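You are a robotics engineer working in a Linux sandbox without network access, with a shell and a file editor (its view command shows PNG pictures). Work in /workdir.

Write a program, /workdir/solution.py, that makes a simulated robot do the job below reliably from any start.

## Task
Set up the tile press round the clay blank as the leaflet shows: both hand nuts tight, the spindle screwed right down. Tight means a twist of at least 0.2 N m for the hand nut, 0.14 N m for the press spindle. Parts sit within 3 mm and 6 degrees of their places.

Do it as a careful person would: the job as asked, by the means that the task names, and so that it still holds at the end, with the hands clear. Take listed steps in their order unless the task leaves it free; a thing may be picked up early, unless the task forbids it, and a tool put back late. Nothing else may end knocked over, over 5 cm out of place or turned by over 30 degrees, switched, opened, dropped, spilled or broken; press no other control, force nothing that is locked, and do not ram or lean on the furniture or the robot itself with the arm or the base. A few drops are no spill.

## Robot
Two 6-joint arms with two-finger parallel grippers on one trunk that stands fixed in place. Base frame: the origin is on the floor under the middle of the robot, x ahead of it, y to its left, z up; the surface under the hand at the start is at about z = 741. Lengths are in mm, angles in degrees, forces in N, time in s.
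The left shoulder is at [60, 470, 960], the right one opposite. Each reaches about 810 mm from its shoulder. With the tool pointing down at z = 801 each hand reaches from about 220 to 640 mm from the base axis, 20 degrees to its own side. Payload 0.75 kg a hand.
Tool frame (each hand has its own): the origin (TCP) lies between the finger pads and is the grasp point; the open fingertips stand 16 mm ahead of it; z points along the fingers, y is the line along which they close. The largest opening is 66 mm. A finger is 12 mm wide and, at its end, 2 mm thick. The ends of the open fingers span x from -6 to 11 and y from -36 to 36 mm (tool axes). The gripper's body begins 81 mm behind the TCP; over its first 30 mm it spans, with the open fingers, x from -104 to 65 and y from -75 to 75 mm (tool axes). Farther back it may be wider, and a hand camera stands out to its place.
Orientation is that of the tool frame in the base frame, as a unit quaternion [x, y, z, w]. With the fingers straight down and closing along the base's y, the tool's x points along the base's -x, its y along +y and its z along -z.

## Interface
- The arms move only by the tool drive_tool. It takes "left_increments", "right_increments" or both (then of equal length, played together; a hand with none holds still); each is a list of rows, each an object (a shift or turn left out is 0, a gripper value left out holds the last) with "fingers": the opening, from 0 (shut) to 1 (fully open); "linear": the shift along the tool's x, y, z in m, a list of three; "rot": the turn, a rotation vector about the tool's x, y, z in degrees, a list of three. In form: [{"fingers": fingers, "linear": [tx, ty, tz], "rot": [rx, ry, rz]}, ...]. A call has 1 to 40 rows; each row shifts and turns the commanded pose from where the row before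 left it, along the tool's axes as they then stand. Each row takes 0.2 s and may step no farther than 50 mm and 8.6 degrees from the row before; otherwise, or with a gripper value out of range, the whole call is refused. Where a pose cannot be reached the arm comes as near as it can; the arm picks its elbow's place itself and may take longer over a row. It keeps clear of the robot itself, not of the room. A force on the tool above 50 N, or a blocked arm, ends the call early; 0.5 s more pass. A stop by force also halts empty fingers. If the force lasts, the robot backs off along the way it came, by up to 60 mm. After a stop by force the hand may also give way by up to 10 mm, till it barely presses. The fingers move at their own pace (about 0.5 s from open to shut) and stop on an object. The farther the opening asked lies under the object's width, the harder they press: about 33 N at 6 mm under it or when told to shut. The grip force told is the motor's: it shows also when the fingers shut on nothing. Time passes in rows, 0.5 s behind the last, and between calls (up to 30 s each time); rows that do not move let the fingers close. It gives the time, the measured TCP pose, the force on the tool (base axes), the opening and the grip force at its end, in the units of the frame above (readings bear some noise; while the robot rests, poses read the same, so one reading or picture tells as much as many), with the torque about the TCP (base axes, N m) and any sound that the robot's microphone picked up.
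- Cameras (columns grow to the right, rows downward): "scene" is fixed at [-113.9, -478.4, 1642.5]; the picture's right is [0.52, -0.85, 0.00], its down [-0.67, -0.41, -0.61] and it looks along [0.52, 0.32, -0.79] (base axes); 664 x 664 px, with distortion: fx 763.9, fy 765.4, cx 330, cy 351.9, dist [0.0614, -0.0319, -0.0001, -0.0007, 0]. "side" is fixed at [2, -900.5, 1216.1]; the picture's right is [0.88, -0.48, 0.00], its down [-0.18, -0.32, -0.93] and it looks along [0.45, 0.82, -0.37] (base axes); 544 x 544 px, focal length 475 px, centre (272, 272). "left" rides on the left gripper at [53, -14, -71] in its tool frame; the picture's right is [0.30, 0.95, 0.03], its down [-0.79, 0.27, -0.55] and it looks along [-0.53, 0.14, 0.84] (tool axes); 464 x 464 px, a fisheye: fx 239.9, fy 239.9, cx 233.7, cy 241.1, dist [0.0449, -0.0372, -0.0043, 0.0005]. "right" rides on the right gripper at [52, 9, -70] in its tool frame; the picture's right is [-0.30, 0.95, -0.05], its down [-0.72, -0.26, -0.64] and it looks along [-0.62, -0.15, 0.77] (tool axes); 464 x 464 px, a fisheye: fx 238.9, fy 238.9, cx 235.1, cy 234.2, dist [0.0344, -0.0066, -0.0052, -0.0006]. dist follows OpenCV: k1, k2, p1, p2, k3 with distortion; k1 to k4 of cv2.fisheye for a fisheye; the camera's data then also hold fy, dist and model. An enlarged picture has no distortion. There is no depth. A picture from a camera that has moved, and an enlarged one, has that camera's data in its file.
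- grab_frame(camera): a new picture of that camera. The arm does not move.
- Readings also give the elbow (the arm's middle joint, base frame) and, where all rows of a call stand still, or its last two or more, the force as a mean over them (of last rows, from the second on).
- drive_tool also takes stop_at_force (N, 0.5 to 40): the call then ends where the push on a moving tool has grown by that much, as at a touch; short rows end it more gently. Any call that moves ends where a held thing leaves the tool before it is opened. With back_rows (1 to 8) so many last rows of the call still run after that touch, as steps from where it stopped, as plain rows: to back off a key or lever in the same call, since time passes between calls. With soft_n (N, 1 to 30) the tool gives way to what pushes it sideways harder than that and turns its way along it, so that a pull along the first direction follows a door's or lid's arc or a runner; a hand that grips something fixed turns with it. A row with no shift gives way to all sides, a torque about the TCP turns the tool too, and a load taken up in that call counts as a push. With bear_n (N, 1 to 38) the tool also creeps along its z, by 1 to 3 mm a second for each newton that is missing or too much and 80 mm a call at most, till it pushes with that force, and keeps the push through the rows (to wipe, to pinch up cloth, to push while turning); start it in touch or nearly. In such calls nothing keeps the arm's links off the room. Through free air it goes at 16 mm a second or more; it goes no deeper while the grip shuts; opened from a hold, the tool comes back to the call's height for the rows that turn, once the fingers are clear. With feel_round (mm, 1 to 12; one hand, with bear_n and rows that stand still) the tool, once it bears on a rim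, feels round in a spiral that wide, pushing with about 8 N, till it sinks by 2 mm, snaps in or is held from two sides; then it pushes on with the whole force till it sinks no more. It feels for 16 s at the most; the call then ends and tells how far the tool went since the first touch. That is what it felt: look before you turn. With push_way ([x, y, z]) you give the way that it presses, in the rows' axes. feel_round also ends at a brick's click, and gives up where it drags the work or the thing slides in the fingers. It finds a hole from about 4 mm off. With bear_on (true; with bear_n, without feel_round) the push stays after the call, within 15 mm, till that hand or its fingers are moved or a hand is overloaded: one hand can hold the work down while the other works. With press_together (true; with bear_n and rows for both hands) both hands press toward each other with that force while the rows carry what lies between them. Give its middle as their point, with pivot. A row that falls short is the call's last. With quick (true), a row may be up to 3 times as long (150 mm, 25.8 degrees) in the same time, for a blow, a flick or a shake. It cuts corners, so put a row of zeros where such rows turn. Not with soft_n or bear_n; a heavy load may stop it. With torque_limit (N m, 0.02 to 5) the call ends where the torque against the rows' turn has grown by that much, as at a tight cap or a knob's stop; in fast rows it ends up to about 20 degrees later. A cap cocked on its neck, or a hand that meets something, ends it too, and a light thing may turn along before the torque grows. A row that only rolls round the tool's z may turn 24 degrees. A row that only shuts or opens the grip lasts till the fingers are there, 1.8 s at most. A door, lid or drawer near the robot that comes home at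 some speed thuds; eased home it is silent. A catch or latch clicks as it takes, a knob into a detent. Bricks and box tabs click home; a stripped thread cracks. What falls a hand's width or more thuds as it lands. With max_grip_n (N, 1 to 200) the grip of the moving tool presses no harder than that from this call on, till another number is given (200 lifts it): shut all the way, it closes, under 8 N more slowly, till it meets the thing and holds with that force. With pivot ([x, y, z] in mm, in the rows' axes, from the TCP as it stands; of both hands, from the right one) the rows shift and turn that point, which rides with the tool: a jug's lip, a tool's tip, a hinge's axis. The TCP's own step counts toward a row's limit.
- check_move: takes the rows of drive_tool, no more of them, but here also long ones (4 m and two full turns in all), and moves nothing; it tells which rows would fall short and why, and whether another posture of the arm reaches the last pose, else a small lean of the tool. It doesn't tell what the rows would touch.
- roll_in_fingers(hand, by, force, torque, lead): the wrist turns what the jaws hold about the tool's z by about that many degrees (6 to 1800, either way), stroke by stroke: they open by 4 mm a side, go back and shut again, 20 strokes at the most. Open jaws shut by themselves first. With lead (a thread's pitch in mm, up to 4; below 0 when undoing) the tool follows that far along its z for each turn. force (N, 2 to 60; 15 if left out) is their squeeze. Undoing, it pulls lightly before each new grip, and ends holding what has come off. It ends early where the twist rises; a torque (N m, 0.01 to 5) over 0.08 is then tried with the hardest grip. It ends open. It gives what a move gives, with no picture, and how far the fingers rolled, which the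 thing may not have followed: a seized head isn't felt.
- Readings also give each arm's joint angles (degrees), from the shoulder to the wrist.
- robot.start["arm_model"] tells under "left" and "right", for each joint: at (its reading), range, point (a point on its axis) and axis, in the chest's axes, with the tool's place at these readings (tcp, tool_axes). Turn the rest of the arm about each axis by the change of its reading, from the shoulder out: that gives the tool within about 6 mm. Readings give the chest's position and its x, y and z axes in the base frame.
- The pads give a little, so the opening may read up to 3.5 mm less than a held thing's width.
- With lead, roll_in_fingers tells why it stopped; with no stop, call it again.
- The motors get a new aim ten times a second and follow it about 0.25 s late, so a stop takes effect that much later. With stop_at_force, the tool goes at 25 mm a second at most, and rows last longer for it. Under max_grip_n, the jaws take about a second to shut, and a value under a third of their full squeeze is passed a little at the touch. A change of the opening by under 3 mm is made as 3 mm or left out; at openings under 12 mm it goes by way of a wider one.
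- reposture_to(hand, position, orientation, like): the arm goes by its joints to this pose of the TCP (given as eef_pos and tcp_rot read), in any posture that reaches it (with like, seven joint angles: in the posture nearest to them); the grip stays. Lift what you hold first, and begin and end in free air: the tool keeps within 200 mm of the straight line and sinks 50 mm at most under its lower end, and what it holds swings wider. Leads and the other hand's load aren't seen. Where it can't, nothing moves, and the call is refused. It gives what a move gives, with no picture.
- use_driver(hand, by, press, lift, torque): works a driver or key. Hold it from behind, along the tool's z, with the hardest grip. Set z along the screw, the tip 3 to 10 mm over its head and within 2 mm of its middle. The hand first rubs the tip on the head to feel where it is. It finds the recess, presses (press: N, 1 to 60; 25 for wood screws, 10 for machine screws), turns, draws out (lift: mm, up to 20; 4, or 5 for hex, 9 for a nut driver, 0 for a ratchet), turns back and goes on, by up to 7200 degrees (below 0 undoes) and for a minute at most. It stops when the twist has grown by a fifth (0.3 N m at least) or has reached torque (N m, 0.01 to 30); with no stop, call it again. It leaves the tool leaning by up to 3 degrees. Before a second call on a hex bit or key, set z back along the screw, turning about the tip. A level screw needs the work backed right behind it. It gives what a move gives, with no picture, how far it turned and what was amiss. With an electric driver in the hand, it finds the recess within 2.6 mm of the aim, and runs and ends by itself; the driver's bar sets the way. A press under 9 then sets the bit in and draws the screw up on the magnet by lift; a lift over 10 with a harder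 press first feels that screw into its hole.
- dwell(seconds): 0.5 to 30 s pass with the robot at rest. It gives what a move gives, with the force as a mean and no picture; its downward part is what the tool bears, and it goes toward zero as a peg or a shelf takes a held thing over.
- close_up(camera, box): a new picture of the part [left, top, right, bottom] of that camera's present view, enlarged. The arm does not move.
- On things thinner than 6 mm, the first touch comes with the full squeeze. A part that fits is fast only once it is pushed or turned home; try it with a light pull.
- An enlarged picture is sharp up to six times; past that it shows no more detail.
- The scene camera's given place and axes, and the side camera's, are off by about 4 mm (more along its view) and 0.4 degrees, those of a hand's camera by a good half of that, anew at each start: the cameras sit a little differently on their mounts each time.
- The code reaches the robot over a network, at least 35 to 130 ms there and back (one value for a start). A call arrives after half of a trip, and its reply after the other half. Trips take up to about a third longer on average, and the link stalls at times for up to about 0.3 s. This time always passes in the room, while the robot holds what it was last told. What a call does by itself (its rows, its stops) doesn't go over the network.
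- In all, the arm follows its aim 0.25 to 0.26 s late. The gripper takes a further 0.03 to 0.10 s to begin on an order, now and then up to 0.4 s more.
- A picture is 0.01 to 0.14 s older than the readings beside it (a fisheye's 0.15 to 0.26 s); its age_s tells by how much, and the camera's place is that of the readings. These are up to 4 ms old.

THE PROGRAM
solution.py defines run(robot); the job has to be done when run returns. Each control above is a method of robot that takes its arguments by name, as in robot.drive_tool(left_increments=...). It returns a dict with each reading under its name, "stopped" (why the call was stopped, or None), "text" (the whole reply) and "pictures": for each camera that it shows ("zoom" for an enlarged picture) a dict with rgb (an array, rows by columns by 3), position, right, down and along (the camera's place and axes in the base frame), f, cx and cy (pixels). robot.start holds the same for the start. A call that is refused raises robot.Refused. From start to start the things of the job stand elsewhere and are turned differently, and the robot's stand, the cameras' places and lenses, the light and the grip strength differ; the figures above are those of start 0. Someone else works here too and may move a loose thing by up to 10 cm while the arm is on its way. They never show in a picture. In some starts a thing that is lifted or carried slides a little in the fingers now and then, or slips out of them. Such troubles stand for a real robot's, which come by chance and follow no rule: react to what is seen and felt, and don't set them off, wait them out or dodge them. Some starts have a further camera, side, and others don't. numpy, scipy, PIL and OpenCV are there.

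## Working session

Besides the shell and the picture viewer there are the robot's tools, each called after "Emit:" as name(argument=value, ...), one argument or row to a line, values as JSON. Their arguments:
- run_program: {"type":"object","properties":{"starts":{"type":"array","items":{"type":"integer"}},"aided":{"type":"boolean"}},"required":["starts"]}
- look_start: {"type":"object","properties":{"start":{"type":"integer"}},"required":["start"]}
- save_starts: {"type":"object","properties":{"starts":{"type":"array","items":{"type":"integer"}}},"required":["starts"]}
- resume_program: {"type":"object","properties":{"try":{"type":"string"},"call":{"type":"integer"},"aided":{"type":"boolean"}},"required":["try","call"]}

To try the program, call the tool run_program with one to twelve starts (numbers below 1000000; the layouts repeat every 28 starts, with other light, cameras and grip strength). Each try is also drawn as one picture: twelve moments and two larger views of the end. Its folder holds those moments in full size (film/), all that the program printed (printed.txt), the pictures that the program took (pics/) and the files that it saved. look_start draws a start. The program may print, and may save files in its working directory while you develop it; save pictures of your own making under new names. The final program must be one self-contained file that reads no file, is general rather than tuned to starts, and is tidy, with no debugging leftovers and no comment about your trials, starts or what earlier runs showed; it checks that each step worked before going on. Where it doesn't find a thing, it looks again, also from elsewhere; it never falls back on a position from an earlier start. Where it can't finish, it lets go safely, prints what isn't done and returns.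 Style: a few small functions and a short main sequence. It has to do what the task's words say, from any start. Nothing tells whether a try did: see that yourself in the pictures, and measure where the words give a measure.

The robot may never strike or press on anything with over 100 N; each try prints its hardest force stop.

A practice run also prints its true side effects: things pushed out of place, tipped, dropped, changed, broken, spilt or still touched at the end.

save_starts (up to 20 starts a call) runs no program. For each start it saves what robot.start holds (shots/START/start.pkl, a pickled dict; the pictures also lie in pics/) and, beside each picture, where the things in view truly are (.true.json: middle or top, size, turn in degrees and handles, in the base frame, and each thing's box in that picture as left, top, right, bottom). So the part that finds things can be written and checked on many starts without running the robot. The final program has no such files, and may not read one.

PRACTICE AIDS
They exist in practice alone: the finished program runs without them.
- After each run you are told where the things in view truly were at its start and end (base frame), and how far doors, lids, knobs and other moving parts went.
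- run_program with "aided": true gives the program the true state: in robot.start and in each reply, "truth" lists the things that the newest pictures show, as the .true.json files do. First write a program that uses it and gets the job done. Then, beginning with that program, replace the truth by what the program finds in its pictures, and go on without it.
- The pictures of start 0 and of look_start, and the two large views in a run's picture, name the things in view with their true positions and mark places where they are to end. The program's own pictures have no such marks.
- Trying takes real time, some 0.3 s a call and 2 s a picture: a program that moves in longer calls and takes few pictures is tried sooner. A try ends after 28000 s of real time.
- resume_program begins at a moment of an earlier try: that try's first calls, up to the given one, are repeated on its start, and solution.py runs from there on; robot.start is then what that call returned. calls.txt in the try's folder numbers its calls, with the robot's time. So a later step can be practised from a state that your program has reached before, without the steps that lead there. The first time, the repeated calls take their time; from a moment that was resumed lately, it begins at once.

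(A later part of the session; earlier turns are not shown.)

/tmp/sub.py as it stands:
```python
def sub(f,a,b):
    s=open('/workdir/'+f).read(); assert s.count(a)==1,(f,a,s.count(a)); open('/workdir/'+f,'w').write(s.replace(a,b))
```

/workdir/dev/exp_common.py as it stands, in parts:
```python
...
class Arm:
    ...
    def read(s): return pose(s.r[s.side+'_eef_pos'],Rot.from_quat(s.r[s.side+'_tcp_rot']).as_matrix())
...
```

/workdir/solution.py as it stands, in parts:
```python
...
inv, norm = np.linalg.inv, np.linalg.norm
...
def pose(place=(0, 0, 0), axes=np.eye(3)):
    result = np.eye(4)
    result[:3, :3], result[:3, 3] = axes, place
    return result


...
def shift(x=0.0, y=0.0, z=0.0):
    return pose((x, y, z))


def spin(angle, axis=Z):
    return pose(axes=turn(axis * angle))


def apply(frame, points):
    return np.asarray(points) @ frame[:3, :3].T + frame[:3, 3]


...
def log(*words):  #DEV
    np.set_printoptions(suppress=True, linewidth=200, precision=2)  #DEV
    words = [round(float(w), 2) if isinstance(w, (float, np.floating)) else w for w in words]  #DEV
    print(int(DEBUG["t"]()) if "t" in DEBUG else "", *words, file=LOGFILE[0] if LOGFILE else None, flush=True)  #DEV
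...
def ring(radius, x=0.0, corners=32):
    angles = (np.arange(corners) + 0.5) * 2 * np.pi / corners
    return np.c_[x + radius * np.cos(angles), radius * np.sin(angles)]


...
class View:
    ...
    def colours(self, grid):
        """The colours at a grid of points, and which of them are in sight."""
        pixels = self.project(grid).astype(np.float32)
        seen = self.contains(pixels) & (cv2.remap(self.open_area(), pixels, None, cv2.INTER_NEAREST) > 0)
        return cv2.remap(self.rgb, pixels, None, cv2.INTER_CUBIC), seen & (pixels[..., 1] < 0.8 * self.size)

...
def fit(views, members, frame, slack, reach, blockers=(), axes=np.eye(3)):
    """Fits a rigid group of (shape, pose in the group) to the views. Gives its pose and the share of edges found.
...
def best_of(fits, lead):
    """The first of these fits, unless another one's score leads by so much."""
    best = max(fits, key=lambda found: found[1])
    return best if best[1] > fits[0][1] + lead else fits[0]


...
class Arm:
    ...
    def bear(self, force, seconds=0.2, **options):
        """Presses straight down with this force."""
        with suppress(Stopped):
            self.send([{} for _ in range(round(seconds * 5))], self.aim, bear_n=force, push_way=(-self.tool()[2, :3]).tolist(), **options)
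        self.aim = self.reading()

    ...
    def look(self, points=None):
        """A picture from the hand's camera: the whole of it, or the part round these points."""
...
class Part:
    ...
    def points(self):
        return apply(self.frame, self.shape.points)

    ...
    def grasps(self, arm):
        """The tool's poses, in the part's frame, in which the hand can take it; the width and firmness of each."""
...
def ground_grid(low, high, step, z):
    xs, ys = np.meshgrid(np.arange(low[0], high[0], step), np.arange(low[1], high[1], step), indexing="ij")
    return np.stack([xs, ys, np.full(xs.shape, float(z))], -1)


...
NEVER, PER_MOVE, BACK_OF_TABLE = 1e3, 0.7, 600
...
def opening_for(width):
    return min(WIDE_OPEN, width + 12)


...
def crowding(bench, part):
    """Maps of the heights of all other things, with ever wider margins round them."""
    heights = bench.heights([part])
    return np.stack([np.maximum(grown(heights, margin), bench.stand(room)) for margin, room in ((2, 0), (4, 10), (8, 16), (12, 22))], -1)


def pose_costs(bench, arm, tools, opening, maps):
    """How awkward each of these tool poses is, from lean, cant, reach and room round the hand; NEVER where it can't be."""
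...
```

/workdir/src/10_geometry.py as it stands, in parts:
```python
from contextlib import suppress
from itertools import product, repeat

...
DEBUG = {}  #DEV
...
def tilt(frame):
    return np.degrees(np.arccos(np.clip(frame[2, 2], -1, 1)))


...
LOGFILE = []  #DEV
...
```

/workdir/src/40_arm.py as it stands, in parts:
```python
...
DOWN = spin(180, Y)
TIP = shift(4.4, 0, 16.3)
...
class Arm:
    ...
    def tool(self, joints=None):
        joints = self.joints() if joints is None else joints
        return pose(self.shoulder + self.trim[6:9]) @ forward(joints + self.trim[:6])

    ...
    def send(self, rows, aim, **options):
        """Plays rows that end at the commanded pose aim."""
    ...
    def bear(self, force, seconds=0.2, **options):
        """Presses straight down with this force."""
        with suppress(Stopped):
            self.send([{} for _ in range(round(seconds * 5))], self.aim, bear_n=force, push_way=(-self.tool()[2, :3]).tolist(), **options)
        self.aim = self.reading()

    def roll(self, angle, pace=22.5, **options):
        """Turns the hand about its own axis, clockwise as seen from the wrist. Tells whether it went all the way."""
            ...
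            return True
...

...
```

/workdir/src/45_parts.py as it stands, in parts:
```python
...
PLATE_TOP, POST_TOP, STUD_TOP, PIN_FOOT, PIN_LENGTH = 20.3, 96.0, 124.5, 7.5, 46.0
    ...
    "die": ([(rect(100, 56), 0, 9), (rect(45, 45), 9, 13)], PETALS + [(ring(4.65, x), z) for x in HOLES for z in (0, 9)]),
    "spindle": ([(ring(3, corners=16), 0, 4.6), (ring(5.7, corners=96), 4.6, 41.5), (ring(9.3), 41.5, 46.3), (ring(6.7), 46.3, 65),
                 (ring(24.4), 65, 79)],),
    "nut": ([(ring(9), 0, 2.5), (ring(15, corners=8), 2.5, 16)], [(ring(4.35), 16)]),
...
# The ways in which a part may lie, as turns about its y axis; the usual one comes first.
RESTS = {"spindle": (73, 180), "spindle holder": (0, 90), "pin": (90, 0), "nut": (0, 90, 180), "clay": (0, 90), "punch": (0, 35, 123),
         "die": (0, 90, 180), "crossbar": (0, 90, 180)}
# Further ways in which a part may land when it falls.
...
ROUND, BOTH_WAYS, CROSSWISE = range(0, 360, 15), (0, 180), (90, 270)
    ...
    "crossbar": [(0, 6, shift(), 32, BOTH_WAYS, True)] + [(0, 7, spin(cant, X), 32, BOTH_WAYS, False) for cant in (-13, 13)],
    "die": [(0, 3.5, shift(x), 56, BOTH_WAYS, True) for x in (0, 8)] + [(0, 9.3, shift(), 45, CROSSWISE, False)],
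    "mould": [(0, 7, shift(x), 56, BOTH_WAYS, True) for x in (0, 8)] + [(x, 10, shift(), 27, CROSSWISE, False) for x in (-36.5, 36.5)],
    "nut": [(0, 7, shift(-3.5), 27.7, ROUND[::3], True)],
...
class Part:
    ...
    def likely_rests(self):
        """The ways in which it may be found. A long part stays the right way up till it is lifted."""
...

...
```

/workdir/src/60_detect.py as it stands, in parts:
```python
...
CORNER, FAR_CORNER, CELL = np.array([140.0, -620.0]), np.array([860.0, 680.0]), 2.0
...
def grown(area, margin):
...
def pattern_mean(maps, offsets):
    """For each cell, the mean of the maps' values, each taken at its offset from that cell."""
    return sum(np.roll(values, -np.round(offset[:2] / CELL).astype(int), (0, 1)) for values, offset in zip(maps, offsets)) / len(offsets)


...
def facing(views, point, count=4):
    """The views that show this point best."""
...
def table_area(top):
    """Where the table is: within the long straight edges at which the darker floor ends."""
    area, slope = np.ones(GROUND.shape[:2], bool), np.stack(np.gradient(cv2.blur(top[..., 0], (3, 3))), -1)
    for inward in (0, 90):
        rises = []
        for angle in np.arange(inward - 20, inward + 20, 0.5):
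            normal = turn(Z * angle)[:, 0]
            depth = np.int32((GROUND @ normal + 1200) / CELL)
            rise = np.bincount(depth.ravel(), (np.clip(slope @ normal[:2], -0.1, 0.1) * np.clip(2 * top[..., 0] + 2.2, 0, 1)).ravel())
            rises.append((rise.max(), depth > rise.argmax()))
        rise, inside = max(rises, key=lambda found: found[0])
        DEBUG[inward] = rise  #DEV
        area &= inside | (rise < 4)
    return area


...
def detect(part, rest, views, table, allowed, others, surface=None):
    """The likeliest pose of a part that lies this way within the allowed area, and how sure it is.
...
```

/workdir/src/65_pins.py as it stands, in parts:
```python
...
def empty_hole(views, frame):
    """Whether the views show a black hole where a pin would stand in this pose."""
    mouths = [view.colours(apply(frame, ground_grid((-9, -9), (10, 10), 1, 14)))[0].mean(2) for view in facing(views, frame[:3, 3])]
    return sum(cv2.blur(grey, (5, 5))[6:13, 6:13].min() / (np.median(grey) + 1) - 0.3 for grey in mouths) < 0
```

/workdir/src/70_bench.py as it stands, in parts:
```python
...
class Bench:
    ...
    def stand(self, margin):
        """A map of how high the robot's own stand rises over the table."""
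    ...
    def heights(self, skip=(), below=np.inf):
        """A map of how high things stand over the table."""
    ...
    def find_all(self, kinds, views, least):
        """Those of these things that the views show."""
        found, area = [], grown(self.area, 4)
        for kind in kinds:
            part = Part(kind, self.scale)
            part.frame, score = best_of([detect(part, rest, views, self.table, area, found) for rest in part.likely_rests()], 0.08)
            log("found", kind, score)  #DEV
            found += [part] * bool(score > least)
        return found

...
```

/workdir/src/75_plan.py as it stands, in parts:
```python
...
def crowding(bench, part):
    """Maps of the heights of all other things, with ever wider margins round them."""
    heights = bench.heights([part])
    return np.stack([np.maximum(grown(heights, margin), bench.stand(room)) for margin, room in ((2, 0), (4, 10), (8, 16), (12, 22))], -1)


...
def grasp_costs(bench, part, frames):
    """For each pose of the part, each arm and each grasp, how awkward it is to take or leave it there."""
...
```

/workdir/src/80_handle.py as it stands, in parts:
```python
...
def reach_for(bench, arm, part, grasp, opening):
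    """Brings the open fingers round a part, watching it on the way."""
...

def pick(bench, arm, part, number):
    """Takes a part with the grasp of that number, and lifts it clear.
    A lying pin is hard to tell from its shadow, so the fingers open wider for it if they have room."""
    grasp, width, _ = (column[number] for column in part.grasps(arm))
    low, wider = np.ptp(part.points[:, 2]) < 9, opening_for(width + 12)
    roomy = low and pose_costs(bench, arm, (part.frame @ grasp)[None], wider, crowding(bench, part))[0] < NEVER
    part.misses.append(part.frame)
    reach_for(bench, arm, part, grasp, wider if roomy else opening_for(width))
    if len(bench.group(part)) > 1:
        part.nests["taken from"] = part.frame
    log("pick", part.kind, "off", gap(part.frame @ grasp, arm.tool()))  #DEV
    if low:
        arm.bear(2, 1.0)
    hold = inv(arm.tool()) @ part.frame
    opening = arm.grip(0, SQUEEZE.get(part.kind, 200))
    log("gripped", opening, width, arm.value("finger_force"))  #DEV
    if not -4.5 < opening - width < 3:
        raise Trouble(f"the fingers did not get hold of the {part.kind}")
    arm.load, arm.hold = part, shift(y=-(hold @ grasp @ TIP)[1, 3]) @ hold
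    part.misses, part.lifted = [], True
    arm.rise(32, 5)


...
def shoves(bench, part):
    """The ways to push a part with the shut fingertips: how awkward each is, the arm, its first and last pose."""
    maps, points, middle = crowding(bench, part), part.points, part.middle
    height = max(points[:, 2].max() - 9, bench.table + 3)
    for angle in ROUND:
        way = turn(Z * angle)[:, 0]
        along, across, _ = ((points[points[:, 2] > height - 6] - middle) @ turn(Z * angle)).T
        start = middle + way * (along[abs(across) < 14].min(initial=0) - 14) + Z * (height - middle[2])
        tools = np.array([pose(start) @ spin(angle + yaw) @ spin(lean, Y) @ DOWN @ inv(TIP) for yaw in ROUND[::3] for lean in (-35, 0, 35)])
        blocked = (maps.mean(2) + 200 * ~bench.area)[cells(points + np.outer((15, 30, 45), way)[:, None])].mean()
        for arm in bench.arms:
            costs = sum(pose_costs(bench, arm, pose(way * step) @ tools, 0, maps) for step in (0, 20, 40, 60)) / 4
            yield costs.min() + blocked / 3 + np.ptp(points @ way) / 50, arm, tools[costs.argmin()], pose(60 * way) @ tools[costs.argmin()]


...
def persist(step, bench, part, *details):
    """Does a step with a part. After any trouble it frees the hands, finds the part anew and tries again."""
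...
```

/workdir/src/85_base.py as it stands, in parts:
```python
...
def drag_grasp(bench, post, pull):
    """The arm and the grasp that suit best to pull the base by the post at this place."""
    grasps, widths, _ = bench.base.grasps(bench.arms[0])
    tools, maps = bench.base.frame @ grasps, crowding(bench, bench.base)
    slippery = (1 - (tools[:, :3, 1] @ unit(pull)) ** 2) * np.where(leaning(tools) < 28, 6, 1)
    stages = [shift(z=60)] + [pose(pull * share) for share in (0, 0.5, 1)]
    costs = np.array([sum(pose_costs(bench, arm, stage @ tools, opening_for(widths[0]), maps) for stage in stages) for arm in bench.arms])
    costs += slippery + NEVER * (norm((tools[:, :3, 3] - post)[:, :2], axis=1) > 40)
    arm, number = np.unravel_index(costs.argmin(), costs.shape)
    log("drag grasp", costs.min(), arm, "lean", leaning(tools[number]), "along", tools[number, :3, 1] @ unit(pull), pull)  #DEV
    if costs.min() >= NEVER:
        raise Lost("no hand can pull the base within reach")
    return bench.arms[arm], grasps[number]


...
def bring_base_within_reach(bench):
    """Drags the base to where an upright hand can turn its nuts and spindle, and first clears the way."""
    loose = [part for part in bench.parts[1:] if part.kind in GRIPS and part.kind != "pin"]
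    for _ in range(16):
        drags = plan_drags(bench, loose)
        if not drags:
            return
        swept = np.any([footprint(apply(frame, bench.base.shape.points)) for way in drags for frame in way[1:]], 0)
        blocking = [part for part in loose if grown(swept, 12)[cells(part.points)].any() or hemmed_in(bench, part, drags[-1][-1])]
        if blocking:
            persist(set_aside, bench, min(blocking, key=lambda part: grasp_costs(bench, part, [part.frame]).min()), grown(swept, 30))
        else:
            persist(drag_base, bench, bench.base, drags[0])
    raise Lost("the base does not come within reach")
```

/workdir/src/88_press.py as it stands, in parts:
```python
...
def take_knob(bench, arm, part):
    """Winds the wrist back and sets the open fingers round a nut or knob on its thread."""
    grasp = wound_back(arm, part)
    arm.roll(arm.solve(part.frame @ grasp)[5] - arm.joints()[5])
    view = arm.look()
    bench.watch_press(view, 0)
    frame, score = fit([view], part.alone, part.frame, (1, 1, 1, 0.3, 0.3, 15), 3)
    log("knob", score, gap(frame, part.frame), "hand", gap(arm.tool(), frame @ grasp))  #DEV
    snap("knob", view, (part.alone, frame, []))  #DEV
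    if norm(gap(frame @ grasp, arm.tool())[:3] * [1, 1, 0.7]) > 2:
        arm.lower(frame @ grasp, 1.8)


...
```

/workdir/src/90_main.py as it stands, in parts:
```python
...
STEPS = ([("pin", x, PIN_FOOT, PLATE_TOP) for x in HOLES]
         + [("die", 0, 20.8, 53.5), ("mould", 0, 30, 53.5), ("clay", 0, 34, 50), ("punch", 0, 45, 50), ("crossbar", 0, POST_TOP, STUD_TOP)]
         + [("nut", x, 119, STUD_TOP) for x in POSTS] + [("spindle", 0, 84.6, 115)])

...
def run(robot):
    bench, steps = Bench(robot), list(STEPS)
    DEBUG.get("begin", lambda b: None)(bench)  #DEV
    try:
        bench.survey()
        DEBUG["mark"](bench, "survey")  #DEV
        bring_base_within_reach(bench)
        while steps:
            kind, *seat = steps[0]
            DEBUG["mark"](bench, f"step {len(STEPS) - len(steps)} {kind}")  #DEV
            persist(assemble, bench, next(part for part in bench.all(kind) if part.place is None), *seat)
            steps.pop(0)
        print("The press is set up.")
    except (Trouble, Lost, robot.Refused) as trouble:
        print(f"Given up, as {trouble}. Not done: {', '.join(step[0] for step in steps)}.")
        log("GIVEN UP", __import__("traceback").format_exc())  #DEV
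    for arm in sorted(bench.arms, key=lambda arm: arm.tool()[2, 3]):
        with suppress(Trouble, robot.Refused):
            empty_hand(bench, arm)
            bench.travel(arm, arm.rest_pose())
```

View /tmp/m.png

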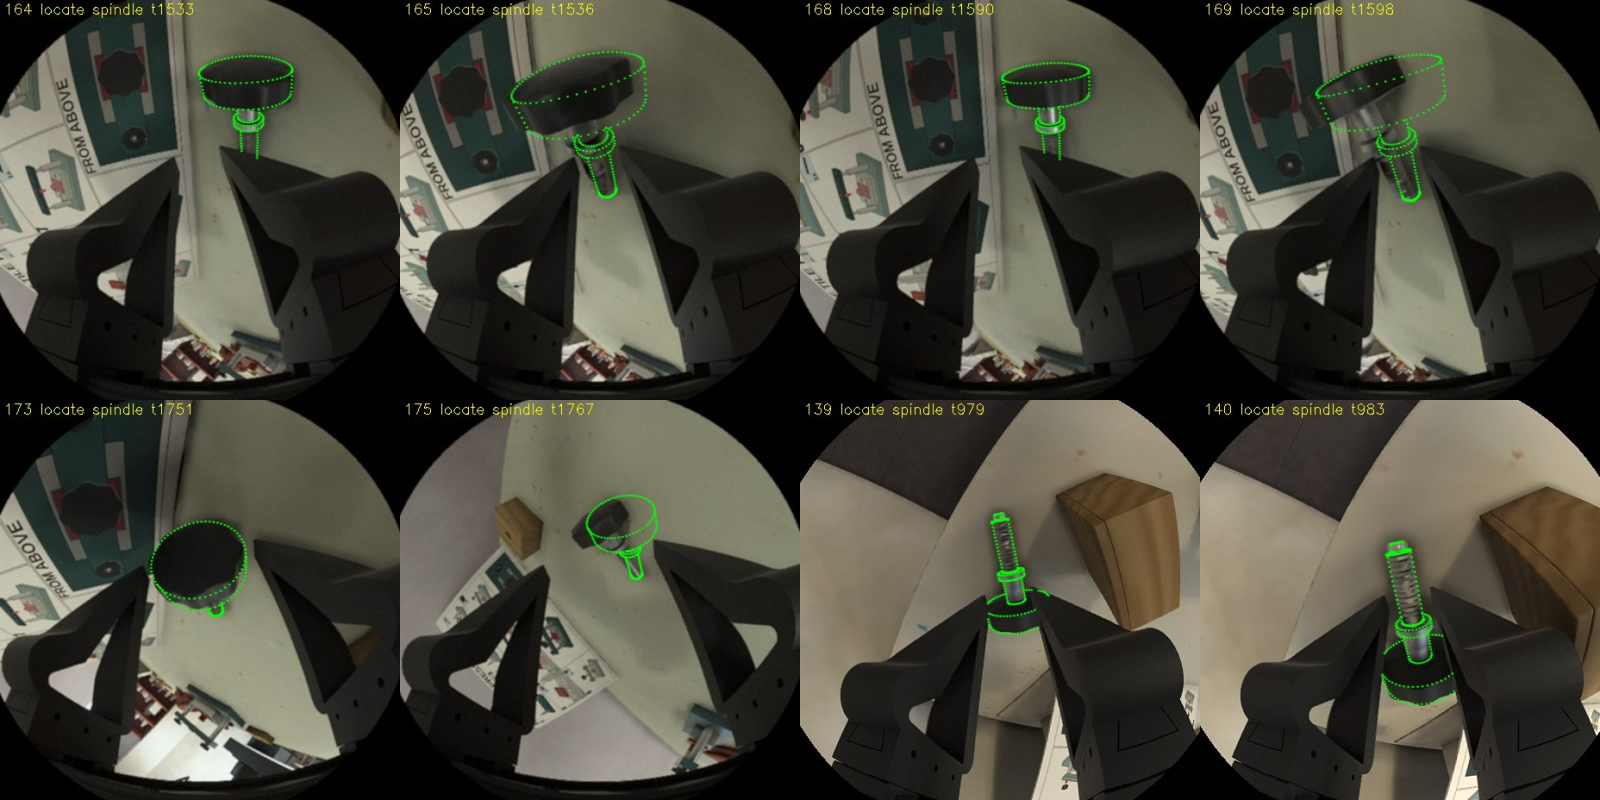

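```bash
cd /workdir && python3 - <<'E'
exec(open('dev/sub.py').read())
sub('src/80_handle.py','''def pick(bench, arm, part, number):
    """Takes a part with the grasp of that number, and lifts it clear.
    A lying pin is hard to tell from its shadow, so the fingers open wider for it if they have room."""
    grasp, width, _ = (column[number] for column in part.grasps(arm))
    low, wider = np.ptp(part.points[:, 2]) < 9, opening_for(width + 12)
    roomy = low and pose_costs(bench, arm, (part.frame @ grasp)[None], wider, crowding(bench, part))[0] < NEVER
    part.misses.append(part.frame)
    reach_for(bench, arm, part, grasp, wider if roomy else opening_for(width))
''','''def roomy_opening(bench, arm, part, grasp, width):
    """How far to open for a grasp. Given room, it is wider for a slim lying part, which rolls off at a touch."""
    tools, slim = np.array([part.frame @ grasp]), width < 12 and tilt(part.frame) > 30
    for extra in (12, 6):
        if slim and pose_costs(bench, arm, tools, opening_for(width + extra), crowding(bench, part))[0] < NEVER:
            return opening_for(width + extra)
    return opening_for(width)


def pick(bench, arm, part, number):
    """Takes a part with the grasp of that number, and lifts it clear."""
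    grasp, width, _ = (column[number] for column in part.grasps(arm))
    part.misses.append(part.frame)
    reach_for(bench, arm, part, grasp, roomy_opening(bench, arm, part, grasp, width))
''')
sub('src/80_handle.py','''    if low:
        arm.bear(2, 1.0)''','''    if np.ptp(part.points[:, 2]) < 9:
        arm.bear(2, 1.0)''')
sub('src/90_main.py','except (Trouble, Lost, robot.Refused) as trouble:','except (Trouble, Lost, ValueError, robot.Refused) as trouble:')
sub('src/10_geometry.py','from contextlib import suppress\n','''"""Sets up the tile press round the clay blank.

Both hands first look over the table, which calibrates the arms and finds the parts by their shapes and colours.
The base is pulled to where an upright hand reaches its threads. Then the parts go in, in the leaflet's order, and the
nuts and the spindle are turned till their twist is felt. A step that fails its check is tried again after a new look.
The main sequence is run, at the end of this file.
"""

from contextlib import suppress
''')
E
cat > dev/final.sh <<'E'
#!/bin/bash
cd /workdir; cat src/*.py | grep -v '#DEV' > solution.py
python3 - <<'P'
import ast,re,builtins
s=open('/workdir/solution.py').read(); t=ast.parse(s)
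print(len(s.splitlines()),'lines; longest',max(map(len,s.splitlines())))
print('leftovers',re.findall(r'\b(?:DEBUG|LOGFILE|snap|pickle|truth|open\()\b|(?<![\w.])log\(',s))
names=[n.id for n in ast.walk(t) if isinstance(n,ast.Name) and isinstance(n.ctx,ast.Load)]+[n.attr for n in ast.walk(t) if isinstance(n,ast.Attribute) and isinstance(n.ctx,ast.Load)]
defs=[n.name for n in ast.walk(t) if isinstance(n,(ast.FunctionDef,ast.ClassDef))]+[a.asname or a.name for n in ast.walk(t) if isinstance(n,(ast.Import,ast.ImportFrom)) for a in n.names]
stored=[n.id for n in ast.walk(t) if isinstance(n,ast.Name) and isinstance(n.ctx,ast.Store)]+[n.attr for n in ast.walk(t) if isinstance(n,ast.Attribute) and isinstance(n.ctx,ast.Store)]
print('unused',set(defs+stored)-set(names)-{'_','run','__init__'})
args=[a.arg for a in ast.walk(t) if isinstance(a,ast.arg)]+[h.name for h in ast.walk(t) if isinstance(h,ast.ExceptHandler)]
print('undefined',{n.id for n in ast.walk(t) if isinstance(n,ast.Name)}-set(defs+stored+args+dir(builtins)))
for f in ast.walk(t):
    if isinstance(f,ast.FunctionDef):
        ld={n.id for n in ast.walk(f) if isinstance(n,ast.Name) and isinstance(n.ctx,ast.Load)}
        st={n.id for n in ast.walk(f) if isinstance(n,ast.Name) and isinstance(n.ctx,ast.Store)}|{a.arg for a in f.args.args}
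        if st-ld-{'_','self'}: print('unused in',f.name,st-ld-{'_','self'})
        if f.end_lineno-f.lineno>23: print('long',f.name,f.end_lineno-f.lineno+1)
P
E
chmod +x dev/final.sh; dev/final.sh; awk 'length>130{print FILENAME":"FNR": "length}' solution.py; grep -n "#" solution.py | cut -c1-170
```

```text
1842 lines; longest 140
leftovers []
unused set()
undefined set()
long calibrate_arms 26
unused in take_knob {'score'}
unused in visible {'eye', 'blockers'}
solution.py:528: 138
solution.py:578: 131
solution.py:590: 134
solution.py:609: 135
solution.py:831: 137
solution.py:890: 134
solution.py:1031: 132
solution.py:1140: 131
solution.py:1285: 137
solution.py:1451: 140
solution.py:1455: 139
solution.py:1605: 138
solution.py:1656: 133
solution.py:1814: 139
23:# ---------------------------------------------------------------- poses (4 x 4; mm and degrees)
82:# ---------------------------------------------------------------- shapes
191:# ---------------------------------------------------------------- pictures
339:# ---------------------------------------------------------------- arms
560:# ---------------------------------------------------------------- the parts (sizes at a scale of 1)
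583:# Against the table's colour, as logarithms: brightness, red less green, green less blue; then their spreads.
589:# The ways in which a part may lie, as turns about its y axis; the usual one comes first.
592:# Further ways in which a part may land when it falls.
594:# Parts with a bright boss or a flower on one face: a radius on it, a radius beside it, and whether that face is the top.
596:# How many ways round its z axis a part looks the same.
598:# Where the fingers take a part: x and z on it, the pose of that spot from the fingertips, its width, the ways round,
599:# and whether that grip is firm enough to put the part into the press.
678:# ---------------------------------------------------------------- calibration
779:# ---------------------------------------------------------------- finding things
959:# ---------------------------------------------------------------- finding a fallen pin
960:# A pin mirrors any colour. It is told by its streaks: parallel edges of its own length that no known part explains.
1035:# ---------------------------------------------------------------- the workbench
1037:# Where the left hand looks from: place, turn about the upright, lean about x and y. The right hand mirrors it.
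1268:# ---------------------------------------------------------------- choosing grasps
1354:# ---------------------------------------------------------------- taking and leaving things
1537:# ---------------------------------------------------------------- bringing the base within reach
1538:# Places and directions on the table are complex numbers here. Pulled by a post, the base follows like a trailer.
1662:# ---------------------------------------------------------------- putting parts into the press
1665:# A thread's pitch, the part's height once it is screwed down, and the twist in N m at which it is tight.
1753:# ---------------------------------------------------------------- screwing
1810:# ---------------------------------------------------------------- the job
1812:# The leaflet's steps: the part, its place along the base, its height there, and the height at which its fit begins.
```

```bash
cd /workdir && python3 - <<'E'
exec(open('dev/sub.py').read())
sub('src/88_press.py','''    frame, score = fit([view], part.alone, part.frame, (1, 1, 1, 0.3, 0.3, 15), 3)
    log("knob", score,''','''    frame = fit([view], part.alone, part.frame, (1, 1, 1, 0.3, 0.3, 15), 3)[0]
    log("knob",''')
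sub('src/40_arm.py','''        with suppress(Stopped):
            self.send([{} for _ in range(round(seconds * 5))], self.aim, bear_n=force, push_way=(-self.tool()[2, :3]).tolist(), **options)
''','''        rows, down = [{} for _ in range(round(seconds * 5))], (-self.tool()[2, :3]).tolist()
        with suppress(Stopped):
            self.send(rows, self.aim, bear_n=force, push_way=down, **options)
''')
sub('src/45_parts.py','''(ring(9.3), 41.5, 46.3), (ring(6.7), 46.3, 65),
                 (ring(24.4), 65, 79)],),''','''(ring(9.3), 41.5, 46.3),
                 (ring(6.7), 46.3, 65), (ring(24.4), 65, 79)],),''')
sub('src/45_parts.py',''' "clay": (0, 90), "punch": (0, 35, 123),
         "die"''',''' "clay": (0, 90),
         "punch": (0, 35, 123), "die"''')
sub('src/45_parts.py',''' for x in (0, 8)] + [(x, 10, shift(), 27''',''' for x in (0, 8)]
    + [(x, 10, shift(), 27''')
sub('src/60_detect.py','''    return sum(np.roll(values, -np.round(offset[:2] / CELL).astype(int), (0, 1)) for values, offset in zip(maps, offsets)) / len(offsets)
''','''    steps = np.round(offsets[:, :2] / CELL).astype(int)
    return sum(np.roll(values, -step, (0, 1)) for values, step in zip(maps, steps)) / len(steps)
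''')
sub('src/60_detect.py','''    for inward in (0, 90):
''','''    bright = np.clip(2 * top[..., 0] + 2.2, 0, 1)
    for inward in (0, 90):
''')
sub('src/60_detect.py','''-0.1, 0.1) * np.clip(2 * top[..., 0] + 2.2, 0, 1)).ravel())''','''-0.1, 0.1) * bright).ravel())''')
sub('src/65_pins.py','''    mouths = [view.colours(apply(frame, ground_grid((-9, -9), (10, 10), 1, 14)))[0].mean(2) for view in facing(views, frame[:3, 3])]
''','''    grid = apply(frame, ground_grid((-9, -9), (10, 10), 1, 14))
    mouths = [view.colours(grid)[0].mean(2) for view in facing(views, frame[:3, 3])]
''')
sub('src/70_bench.py','''            part.frame, score = best_of([detect(part, rest, views, self.table, area, found) for rest in part.likely_rests()], 0.08)
''','''            sightings = [detect(part, rest, views, self.table, area, found) for rest in part.likely_rests()]
            part.frame, score = best_of(sightings, 0.08)
''')
sub('src/75_plan.py','''    heights = bench.heights([part])
    return np.stack([np.maximum(grown(heights, margin), bench.stand(room)) for margin, room in ((2, 0), (4, 10), (8, 16), (12, 22))], -1)
''','''    heights, margins = bench.heights([part]), ((2, 0), (4, 10), (8, 16), (12, 22))
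    return np.stack([np.maximum(grown(heights, margin), bench.stand(room)) for margin, room in margins], -1)
''')
sub('src/80_handle.py','''        tools = np.array([pose(start) @ spin(angle + yaw) @ spin(lean, Y) @ DOWN @ inv(TIP) for yaw in ROUND[::3] for lean in (-35, 0, 35)])
''','''        tools = pose(start) @ spin(angle) @ attitudes
''')
sub('src/80_handle.py','''    height = max(points[:, 2].max() - 9, bench.table + 3)
''','''    height = max(points[:, 2].max() - 9, bench.table + 3)
    attitudes = np.array([spin(yaw) @ spin(lean, Y) @ DOWN @ inv(TIP) for yaw in ROUND[::3] for lean in (-35, 0, 35)])
''')
sub('src/80_handle.py','''            yield costs.min() + blocked / 3 + np.ptp(points @ way) / 50, arm, tools[costs.argmin()], pose(60 * way) @ tools[costs.argmin()]
''','''            tool = tools[costs.argmin()]
            yield costs.min() + blocked / 3 + np.ptp(points @ way) / 50, arm, tool, pose(60 * way) @ tool
''')
sub('src/85_base.py','''    costs = np.array([sum(pose_costs(bench, arm, stage @ tools, opening_for(widths[0]), maps) for stage in stages) for arm in bench.arms])
''','''    costs = np.array([sum(pose_costs(bench, arm, stage @ tools, opening_for(widths[0]), maps) for stage in stages)
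                      for arm in bench.arms])
''')
sub('src/85_base.py','''            persist(set_aside, bench, min(blocking, key=lambda part: grasp_costs(bench, part, [part.frame]).min()), grown(swept, 30))
''','''            handiest = min(blocking, key=lambda part: grasp_costs(bench, part, [part.frame]).min())
            persist(set_aside, bench, handiest, grown(swept, 30))
''')
sub('src/90_main.py','''("punch", 0, 45, 50), ("crossbar", 0, POST_TOP, STUD_TOP)]
         + [("nut"''','''("punch", 0, 45, 50)]
         + [("crossbar", 0, POST_TOP, STUD_TOP)] + [("nut"''')
E
dev/final.sh; cp solution.py old/final_045.py
```

```text
1852 lines; longest 130
leftovers []
unused set()
undefined set()
long calibrate_arms 26
unused in visible {'eye', 'blockers'}
```

Emit:
run_program(
  starts=[161,162,163,164,165,166,167,168,169],
)

```text
start 161: the program ran to its end; ended at 987 s after 598 calls; force stops 0; side effects: none; picture: runs/045_start161/film.png
truly, at the start (base frame, mm): press base middle [479.0, -19.0, 792.0], turned -76.0 degrees; guide pin middle [415.0, 211.0, 759.0], turned 47.0 degrees; guide pin middle [416.0, 173.0, 759.0], turned 45.0 degrees; flower die middle [578.0, 136.0, 739.0], turned 139.0 degrees; tile mould middle [564.0, 377.0, 743.0], turned -6.0 degrees; clay blank middle [568.0, -141.0, 739.0], turned 23.0 degrees; square punch middle [395.0, -127.0, 746.0], turned 152.0 degrees; press crossbar middle [320.0, -84.0, 742.0], turned 92.0 degrees; hand nut middle [319.0, 290.0, 741.0], turned -135.0 degrees; hand nut middle [387.0, -270.0, 741.0], turned -107.0 degrees; press spindle middle [630.0, -23.0, 748.0], turned 45.0 degrees; pin holder middle [416.0, 192.0, 743.0], turned -89.0 degrees; folded orange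 t-shirt middle [409.0, 578.0, 763.0]; folded orange t-shirt middle [408.0, 569.0, 743.0]; spindle holder middle [546.0, -265.0, 752.0], turned -46.0 degrees
truly, at the end (base frame, mm): press base middle [350.0, 102.0, 792.0], turned -56.0 degrees; guide pin middle [330.0, 132.0, 762.0], turned 113.0 degrees; guide pin middle [369.0, 73.0, 762.0], turned 23.0 degrees; flower die middle [349.0, 102.0, 760.0], turned 124.0 degrees; tile mould middle [349.0, 103.0, 772.0], turned -56.0 degrees; clay blank middle [348.0, 104.0, 771.0], turned 34.0 degrees; square punch middle [350.0, 103.0, 789.0], turned -146.0 degrees; press crossbar middle [350.0, 102.0, 833.0], turned -57.0 degrees; hand nut middle [311.0, 160.0, 846.0], turned 141.0 degrees; hand nut middle [389.0, 44.0, 846.0], turned 179.0 degrees; press spindle middle [350.0, 102.0, 840.0], turned 70.0 degrees; folded orange t-shirt middle [409.0, 578.0, 763.0]; folded orange t-shirt middle [408.0, 569.0, 743.0]
The press is set up.

start 162: the program ran to its end; ended at 867 s after 579 calls; force stops 0; side effects: none; picture: runs/045_start162/film.png
truly, at the start (base frame, mm): press base middle [456.0, 226.0, 793.0], turned -173.0 degrees; guide pin middle [293.0, 312.0, 761.0], turned 85.0 degrees; guide pin middle [302.0, 276.0, 761.0], turned 60.0 degrees; flower die middle [455.0, 369.0, 741.0], turned -138.0 degrees; tile mould middle [648.0, 171.0, 744.0], turned 94.0 degrees; clay blank middle [314.0, 502.0, 740.0], turned 67.0 degrees; square punch middle [433.0, -83.0, 748.0], turned 10.0 degrees; press crossbar middle [282.0, -14.0, 743.0], turned 91.0 degrees; hand nut middle [301.0, 196.0, 742.0], turned 74.0 degrees; hand nut middle [341.0, 80.0, 742.0], turned -37.0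 degrees; press spindle middle [480.0, 64.0, 749.0], turned -24.0 degrees; spindle holder middle [554.0, -57.0, 753.0], turned -88.0 degrees; pin holder middle [298.0, 294.0, 744.0], turned -76.0 degrees; folded orange t-shirt middle [458.0, 707.0, 764.0]; folded orange t-shirt middle [458.0, 698.0, 744.0]
truly, at the end (base frame, mm): press base middle [455.0, 227.0, 793.0], turned -173.0 degrees; guide pin middle [491.0, 231.0, 764.0], turned -98.0 degrees; guide pin middle [420.0, 223.0, 764.0], turned 53.0 degrees; flower die middle [455.0, 228.0, 761.0], turned -173.0 degrees; tile mould middle [455.0, 227.0, 773.0], turned 7.0 degrees; clay blank middle [455.0, 228.0, 772.0], turned 97.0 degrees; square punch middle [455.0, 227.0, 791.0], turned 97.0 degrees; press crossbar middle [456.0, 227.0, 834.0], turned 6.0 degrees; hand nut middle [525.0, 235.0, 848.0], turned -9.0 degrees; hand nut middle [385.0, 218.0, 848.0], turned 128.0 degrees; press spindle middle [456.0, 227.0, 842.0], turned -4.0 degrees; pin holder middle [296.0, 295.0, 744.0], turned -77.0 degrees; folded orange t-shirt middle [458.0, 707.0, 764.0]; folded orange t-shirt middle [458.0, 698.0, 744.0]
The press is set up.

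start 163: the program ran to its end; ended at 1234 s after 747 calls; force stops 0; side effects: none; picture: runs/045_start163/film.png
truly, at the start (base frame, mm): press base middle [429.0, 12.0, 790.0], turned -174.0 degrees; guide pin middle [347.0, 275.0, 757.0], turned -55.0 degrees; guide pin middle [329.0, 242.0, 757.0], turned 39.0 degrees; flower die middle [499.0, 134.0, 737.0], turned 170.0 degrees; tile mould middle [543.0, 247.0, 740.0], turned 55.0 degrees; clay blank middle [284.0, -209.0, 736.0], turned 50.0 degrees; square punch middle [391.0, -83.0, 744.0], turned -52.0 degrees; press crossbar middle [270.0, 50.0, 740.0], turned -103.0 degrees; hand nut middle [273.0, 310.0, 739.0], turned 105.0 degrees; hand nut middle [332.0, -258.0, 739.0], turned -44.0 degrees; press spindle middle [400.0, -293.0, 746.0], turned 159.0 degrees; pin holder middle [338.0, 258.0, 740.0], turned -119.0 degrees; spindle holder middle [448.0, -243.0, 750.0], turned -115.0 degrees; leaflet middle [740.0, -65.0, 870.0], turned -94.0 degrees
truly, at the end (base frame, mm): press base middle [404.0, 84.0, 790.0], turned -131.0 degrees; guide pin middle [428.0, 110.0, 760.0], turned -97.0 degrees; guide pin middle [381.0, 56.0, 760.0], turned 173.0 degrees; flower die middle [404.0, 83.0, 758.0], turned 49.0 degrees; tile mould middle [404.0, 82.0, 770.0], turned 49.0 degrees; clay blank middle [403.0, 82.0, 769.0], turned -131.0 degrees; square punch middle [404.0, 82.0, 787.0], turned -41.0 degrees; press crossbar middle [404.0, 83.0, 831.0], turned -131.0 degrees; hand nut middle [358.0, 31.0, 844.0], turned -45.0 degrees; hand nut middle [451.0, 137.0, 844.0], turned -43.0 degrees; press spindle middle [404.0, 83.0, 838.0], turned 73.0 degrees; folded orange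 t-shirt middle [473.0, 592.0, 761.0]; folded orange t-shirt middle [464.0, 589.0, 741.0]; pin holder middle [337.0, 260.0, 740.0], turned -117.0 degrees; spindle holder middle [448.0, -243.0, 750.0], turned -115.0 degrees
Trying again, as the fingers did not get hold of the spindle.
The press is set up.

start 164: the program ran to its end; ended at 1047 s after 655 calls; force stops 0; side effects: none; picture: runs/045_start164/film.png
truly, at the start (base frame, mm): press base middle [457.0, -77.0, 800.0], turned -85.0 degrees; guide pin middle [424.0, 122.0, 766.0], turned -99.0 degrees; guide pin middle [418.0, 83.0, 766.0], turned -99.0 degrees; flower die middle [600.0, -130.0, 745.0], turned -151.0 degrees; tile mould middle [621.0, 159.0, 748.0], turned -1.0 degrees; clay blank middle [347.0, -384.0, 744.0], turned 135.0 degrees; square punch middle [426.0, -260.0, 752.0], turned -169.0 degrees; press crossbar middle [321.0, -98.0, 748.0], turned -111.0 degrees; hand nut middle [258.0, -371.0, 747.0], turned 175.0 degrees; hand nut middle [426.0, 224.0, 747.0], turned 103.0 degrees; press spindle middle [613.0, -361.0, 754.0], turned 85.0 degrees; pin holder middle [421.0, 103.0, 748.0], turned -99.0 degrees; spindle holder middle [515.0, -338.0, 758.0], turned -70.0 degrees
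truly, at the end (base frame, mm): press base middle [317.0, -53.0, 800.0], turned -100.0 degrees; guide pin middle [311.0, -90.0, 769.0], turned -68.0 degrees; flower die middle [317.0, -53.0, 767.0], turned 81.0 degrees; tile mould middle [317.0, -53.0, 779.0], turned -99.0 degrees; clay blank middle [316.0, -53.0, 778.0], turned 170.0 degrees; square punch middle [316.0, -53.0, 797.0], turned -99.0 degrees; press crossbar middle [317.0, -52.0, 843.0], turned -99.0 degrees; hand nut middle [329.0, 19.0, 857.0], turned 1.0 degrees; hand nut middle [304.0, -125.0, 857.0], turned -93.0 degrees; press spindle middle [317.0, -52.0, 850.0], turned 144.0 degrees; folded orange t-shirt middle [451.0, 419.0, 768.0]; folded orange t-shirt middle [445.0, 413.0, 748.0]; spindle holder middle [515.0, -338.0, 758.0], turned -70.0 degrees
The press is set up.

start 165: the program ran to its end; ended at 1092 s after 661 calls; force stops 0; side effects: none; picture: runs/045_start165/film.png
truly, at the start (base frame, mm): press base middle [469.0, -118.0, 804.0], turned -17.0 degrees; guide pin middle [339.0, 153.0, 770.0], turned 53.0 degrees; guide pin middle [349.0, 115.0, 770.0], turned -58.0 degrees; flower die middle [661.0, 229.0, 749.0], turned 103.0 degrees; tile mould middle [546.0, 74.0, 753.0], turned -148.0 degrees; clay blank middle [406.0, 227.0, 749.0], turned 33.0 degrees; square punch middle [355.0, -246.0, 757.0], turned 171.0 degrees; press crossbar middle [325.0, -90.0, 752.0], turned 84.0 degrees; hand nut middle [292.0, -249.0, 751.0], turned 79.0 degrees; hand nut middle [436.0, -247.0, 751.0], turned -85.0 degrees; press spindle middle [579.0, -344.0, 759.0], turned 150.0 degrees; pin holder middle [344.0, 134.0, 753.0], turned -75.0 degrees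; spindle holder middle [537.0, -294.0, 763.0], turned -50.0 degrees
truly, at the end (base frame, mm): press base middle [386.0, -27.0, 804.0], turned -42.0 degrees; guide pin middle [359.0, -3.0, 773.0], turned -153.0 degrees; guide pin middle [414.0, -52.0, 773.0], turned 36.0 degrees; flower die middle [387.0, -28.0, 771.0], turned -42.0 degrees; tile mould middle [387.0, -27.0, 783.0], turned 138.0 degrees; clay blank middle [386.0, -28.0, 782.0], turned 138.0 degrees; square punch middle [388.0, -27.0, 801.0], turned -42.0 degrees; press crossbar middle [387.0, -27.0, 846.0], turned 138.0 degrees; hand nut middle [440.0, -75.0, 860.0], turned 175.0 degrees; hand nut middle [332.0, 21.0, 860.0], turned 71.0 degrees; press spindle middle [387.0, -27.0, 854.0], turned 160.0 degrees; folded orange t-shirt middle [454.0, 569.0, 773.0]; folded orange t-shirt middle [446.0, 565.0, 753.0]
The press is set up.

start 166: the program ran to its end; ended at 1586 s after 921 calls; force stops 0; side effects: none; picture: runs/045_start166/film.png
truly, at the start (base frame, mm): press base middle [594.0, 15.0, 806.0], turned 43.0 degrees; guide pin middle [349.0, 109.0, 774.0], turned -71.0 degrees; guide pin middle [362.0, 74.0, 774.0], turned -71.0 degrees; flower die middle [651.0, 207.0, 753.0], turned 96.0 degrees; tile mould middle [466.0, 251.0, 757.0], turned 5.0 degrees; clay blank middle [536.0, -214.0, 752.0], turned -35.0 degrees; square punch middle [387.0, -205.0, 760.0], turned 163.0 degrees; press crossbar middle [421.0, -59.0, 756.0], turned -117.0 degrees; hand nut middle [348.0, 199.0, 755.0], turned 124.0 degrees; hand nut middle [441.0, -320.0, 755.0], turned 125.0 degrees; press spindle middle [620.0, -136.0, 762.0], turned -24.0 degrees; pin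 holder middle [355.0, 91.0, 757.0], turned -71.0 degrees; spindle holder middle [637.0, -241.0, 780.0], turned -29.0 degrees; folded orange t-shirt middle [446.0, 500.0, 777.0]; folded orange t-shirt middle [437.0, 499.0, 757.0]
truly, at the end (base frame, mm): press base middle [453.0, 227.0, 806.0], turned 126.0 degrees; guide pin middle [432.0, 256.0, 776.0], turned -177.0 degrees; guide pin middle [474.0, 198.0, 776.0], turned 4.0 degrees; flower die middle [454.0, 226.0, 774.0], turned -54.0 degrees; tile mould middle [453.0, 226.0, 786.0], turned -54.0 degrees; clay blank middle [452.0, 227.0, 785.0], turned -144.0 degrees; square punch middle [453.0, 227.0, 804.0], turned 126.0 degrees; press crossbar middle [454.0, 227.0, 847.0], turned 126.0 degrees; hand nut middle [412.0, 284.0, 861.0], turned -40.0 degrees; hand nut middle [495.0, 170.0, 861.0], turned 4.0 degrees; press spindle middle [454.0, 227.0, 855.0], turned 159.0 degrees; folded orange t-shirt middle [446.0, 500.0, 777.0]; folded orange t-shirt middle [437.0, 499.0, 757.0]
Trying again, as the right arm was stopped: stopped in row 5 (right hand): the held thing left the tool; the commanded pose is now the measured one.
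The press is set up.

start 167: the program ran to its end; ended at 965 s after 625 calls; force stops 0; side effects: none; picture: runs/045_start167/film.png
truly, at the start (base frame, mm): press base middle [485.0, 206.0, 809.0], turned 67.0 degrees; guide pin middle [324.0, 218.0, 776.0], turned -112.0 degrees; guide pin middle [339.0, 182.0, 776.0], turned -175.0 degrees; flower die middle [581.0, 447.0, 755.0], turned -57.0 degrees; tile mould middle [618.0, 213.0, 758.0], turned -119.0 degrees; clay blank middle [439.0, 379.0, 754.0], turned 167.0 degrees; square punch middle [612.0, 77.0, 762.0], turned -36.0 degrees; press crossbar middle [407.0, -12.0, 758.0], turned -89.0 degrees; hand nut middle [310.0, -55.0, 756.0], turned -7.0 degrees; hand nut middle [444.0, -142.0, 756.0], turned -85.0 degrees; press spindle middle [540.0, -173.0, 764.0], turned -10.0 degrees; pin holder middle [331.0, 200.0, 758.0], turned -67.0 degrees; spindle holder middle [554.0, -97.0, 782.0], turned -145.0 degrees
truly, at the end (base frame, mm): press base middle [481.0, 208.0, 809.0], turned 66.0 degrees; guide pin middle [496.0, 241.0, 779.0], turned 114.0 degrees; guide pin middle [467.0, 175.0, 779.0], turned 167.0 degrees; flower die middle [482.0, 208.0, 776.0], turned -114.0 degrees; tile mould middle [482.0, 208.0, 788.0], turned -114.0 degrees; clay blank middle [482.0, 208.0, 788.0], turned 156.0 degrees; square punch middle [483.0, 208.0, 807.0], turned -113.0 degrees; press crossbar middle [481.0, 208.0, 851.0], turned 67.0 degrees; hand nut middle [452.0, 142.0, 865.0], turned -45.0 degrees; hand nut middle [510.0, 275.0, 865.0], turned -138.0 degrees; press spindle middle [481.0, 208.0, 859.0], turned 144.0 degrees; folded orange t-shirt middle [443.0,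 731.0, 778.0]; folded orange t-shirt middle [443.0, 723.0, 758.0]; pin holder middle [330.0, 200.0, 758.0], turned -67.0 degrees
The press is set up.

start 168: the program ran to its end; ended at 1444 s after 881 calls; force stops 0; side effects: none; picture: runs/045_start168/film.png
truly, at the start (base frame, mm): press base middle [530.0, -102.0, 799.0], turned 172.0 degrees; guide pin middle [388.0, -100.0, 767.0], turned -105.0 degrees; guide pin middle [362.0, -126.0, 767.0], turned 76.0 degrees; flower die middle [413.0, 75.0, 747.0], turned 64.0 degrees; tile mould middle [474.0, 247.0, 750.0], turned 147.0 degrees; clay blank middle [409.0, -344.0, 746.0], turned 69.0 degrees; square punch middle [566.0, -225.0, 754.0], turned -171.0 degrees; press crossbar middle [409.0, -240.0, 750.0], turned -163.0 degrees; hand nut middle [277.0, -315.0, 748.0], turned 38.0 degrees; hand nut middle [303.0, 222.0, 748.0], turned 13.0 degrees; press spindle middle [655.0, -404.0, 756.0], turned -133.0 degrees; spindle holder middle [516.0, -387.0, 760.0], turned -62.0 degrees; pin holder middle [375.0, -113.0, 750.0], turned -134.0 degrees; folded orange t-shirt middle [407.0, 430.0, 770.0]; folded orange t-shirt middle [403.0, 422.0, 750.0]; leaflet middle [769.0, -45.0, 884.0], turned -96.0 degrees
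truly, at the end (base frame, mm): press base middle [490.0, -232.0, 799.0], turned 119.0 degrees; guide pin middle [508.0, -264.0, 770.0], turned -95.0 degrees; guide pin middle [474.0, -201.0, 770.0], turned 175.0 degrees; flower die middle [492.0, -232.0, 767.0], turned -61.0 degrees; tile mould middle [492.0, -233.0, 779.0], turned -61.0 degrees; clay blank middle [491.0, -232.0, 779.0], turned -61.0 degrees; square punch middle [493.0, -232.0, 797.0], turned -151.0 degrees; press crossbar middle [492.0, -232.0, 841.0], turned 119.0 degrees; hand nut middle [524.0, -293.0, 854.0], turned 161.0 degrees; hand nut middle [457.0, -170.0, 854.0], turned -152.0 degrees; press spindle middle [492.0, -232.0, 848.0], turned -155.0 degrees; folded orange t-shirt middle [407.0, 430.0, 770.0]; folded orange t-shirt middle [403.0, 422.0, 750.0]; spindle holder middle [516.0, -387.0, 760.0], turned -62.0 degrees
Trying again, as something has been moved where the punch is to go.
Trying again, as the pin is not where it was.
Trying again, as the spindle is not where it was.
Trying again, as the spindle did not stay where it was laid.
The press is set up.

start 169: the program ran to its end; ended at 938 s after 609 calls; force stops 0; side effects: none; picture: runs/045_start169/film.png
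truly, at the start (base frame, mm): press base middle [492.0, 138.0, 806.0], turned -41.0 degrees; guide pin middle [290.0, 263.0, 773.0], turned 55.0 degrees; guide pin middle [298.0, 226.0, 773.0], turned -46.0 degrees; flower die middle [365.0, 464.0, 753.0], turned -167.0 degrees; tile mould middle [476.0, 347.0, 756.0], turned -17.0 degrees; clay blank middle [360.0, 368.0, 752.0], turned -114.0 degrees; square punch middle [503.0, -29.0, 760.0], turned 32.0 degrees; press crossbar middle [321.0, 99.0, 756.0], turned -77.0 degrees; hand nut middle [336.0, -95.0, 754.0], turned -5.0 degrees; hand nut middle [354.0, -140.0, 754.0], turned -66.0 degrees; press spindle middle [417.0, -135.0, 762.0], turned 164.0 degrees; spindle holder middle [551.0, -127.0, 766.0], turned -71.0 degrees; pin holder middle [294.0, 245.0, 756.0], turned -78.0 degrees; folded orange t-shirt middle [413.0, 669.0, 777.0]; folded orange t-shirt middle [405.0, 667.0, 757.0]; leaflet middle [780.0, 88.0, 887.0], turned -72.0 degrees
truly, at the end (base frame, mm): press base middle [422.0, 237.0, 806.0], turned -50.0 degrees; guide pin middle [399.0, 265.0, 776.0], turned -61.0 degrees; guide pin middle [445.0, 210.0, 776.0], turned 6.0 degrees; flower die middle [422.0, 238.0, 774.0], turned 130.0 degrees; tile mould middle [421.0, 238.0, 785.0], turned -50.0 degrees; clay blank middle [421.0, 239.0, 785.0], turned -141.0 degrees; square punch middle [420.0, 238.0, 803.0], turned -50.0 degrees; press crossbar middle [422.0, 236.0, 847.0], turned -50.0 degrees; hand nut middle [377.0, 292.0, 861.0], turned 107.0 degrees; hand nut middle [467.0, 183.0, 861.0], turned 21.0 degrees; press spindle middle [422.0, 236.0, 855.0], turned 93.0 degrees; folded orange t-shirt middle [413.0, 669.0, 777.0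]; folded orange t-shirt middle [405.0, 667.0, 757.0]; pin holder middle [293.0, 245.0, 756.0], turned -78.0 degrees
Trying again, as the mould is not where it was.
Trying again, as the left arm was stopped: stopped in row 2 (left hand): the held thing left the tool; the commanded pose is now the measured one.
The press is set up.
```

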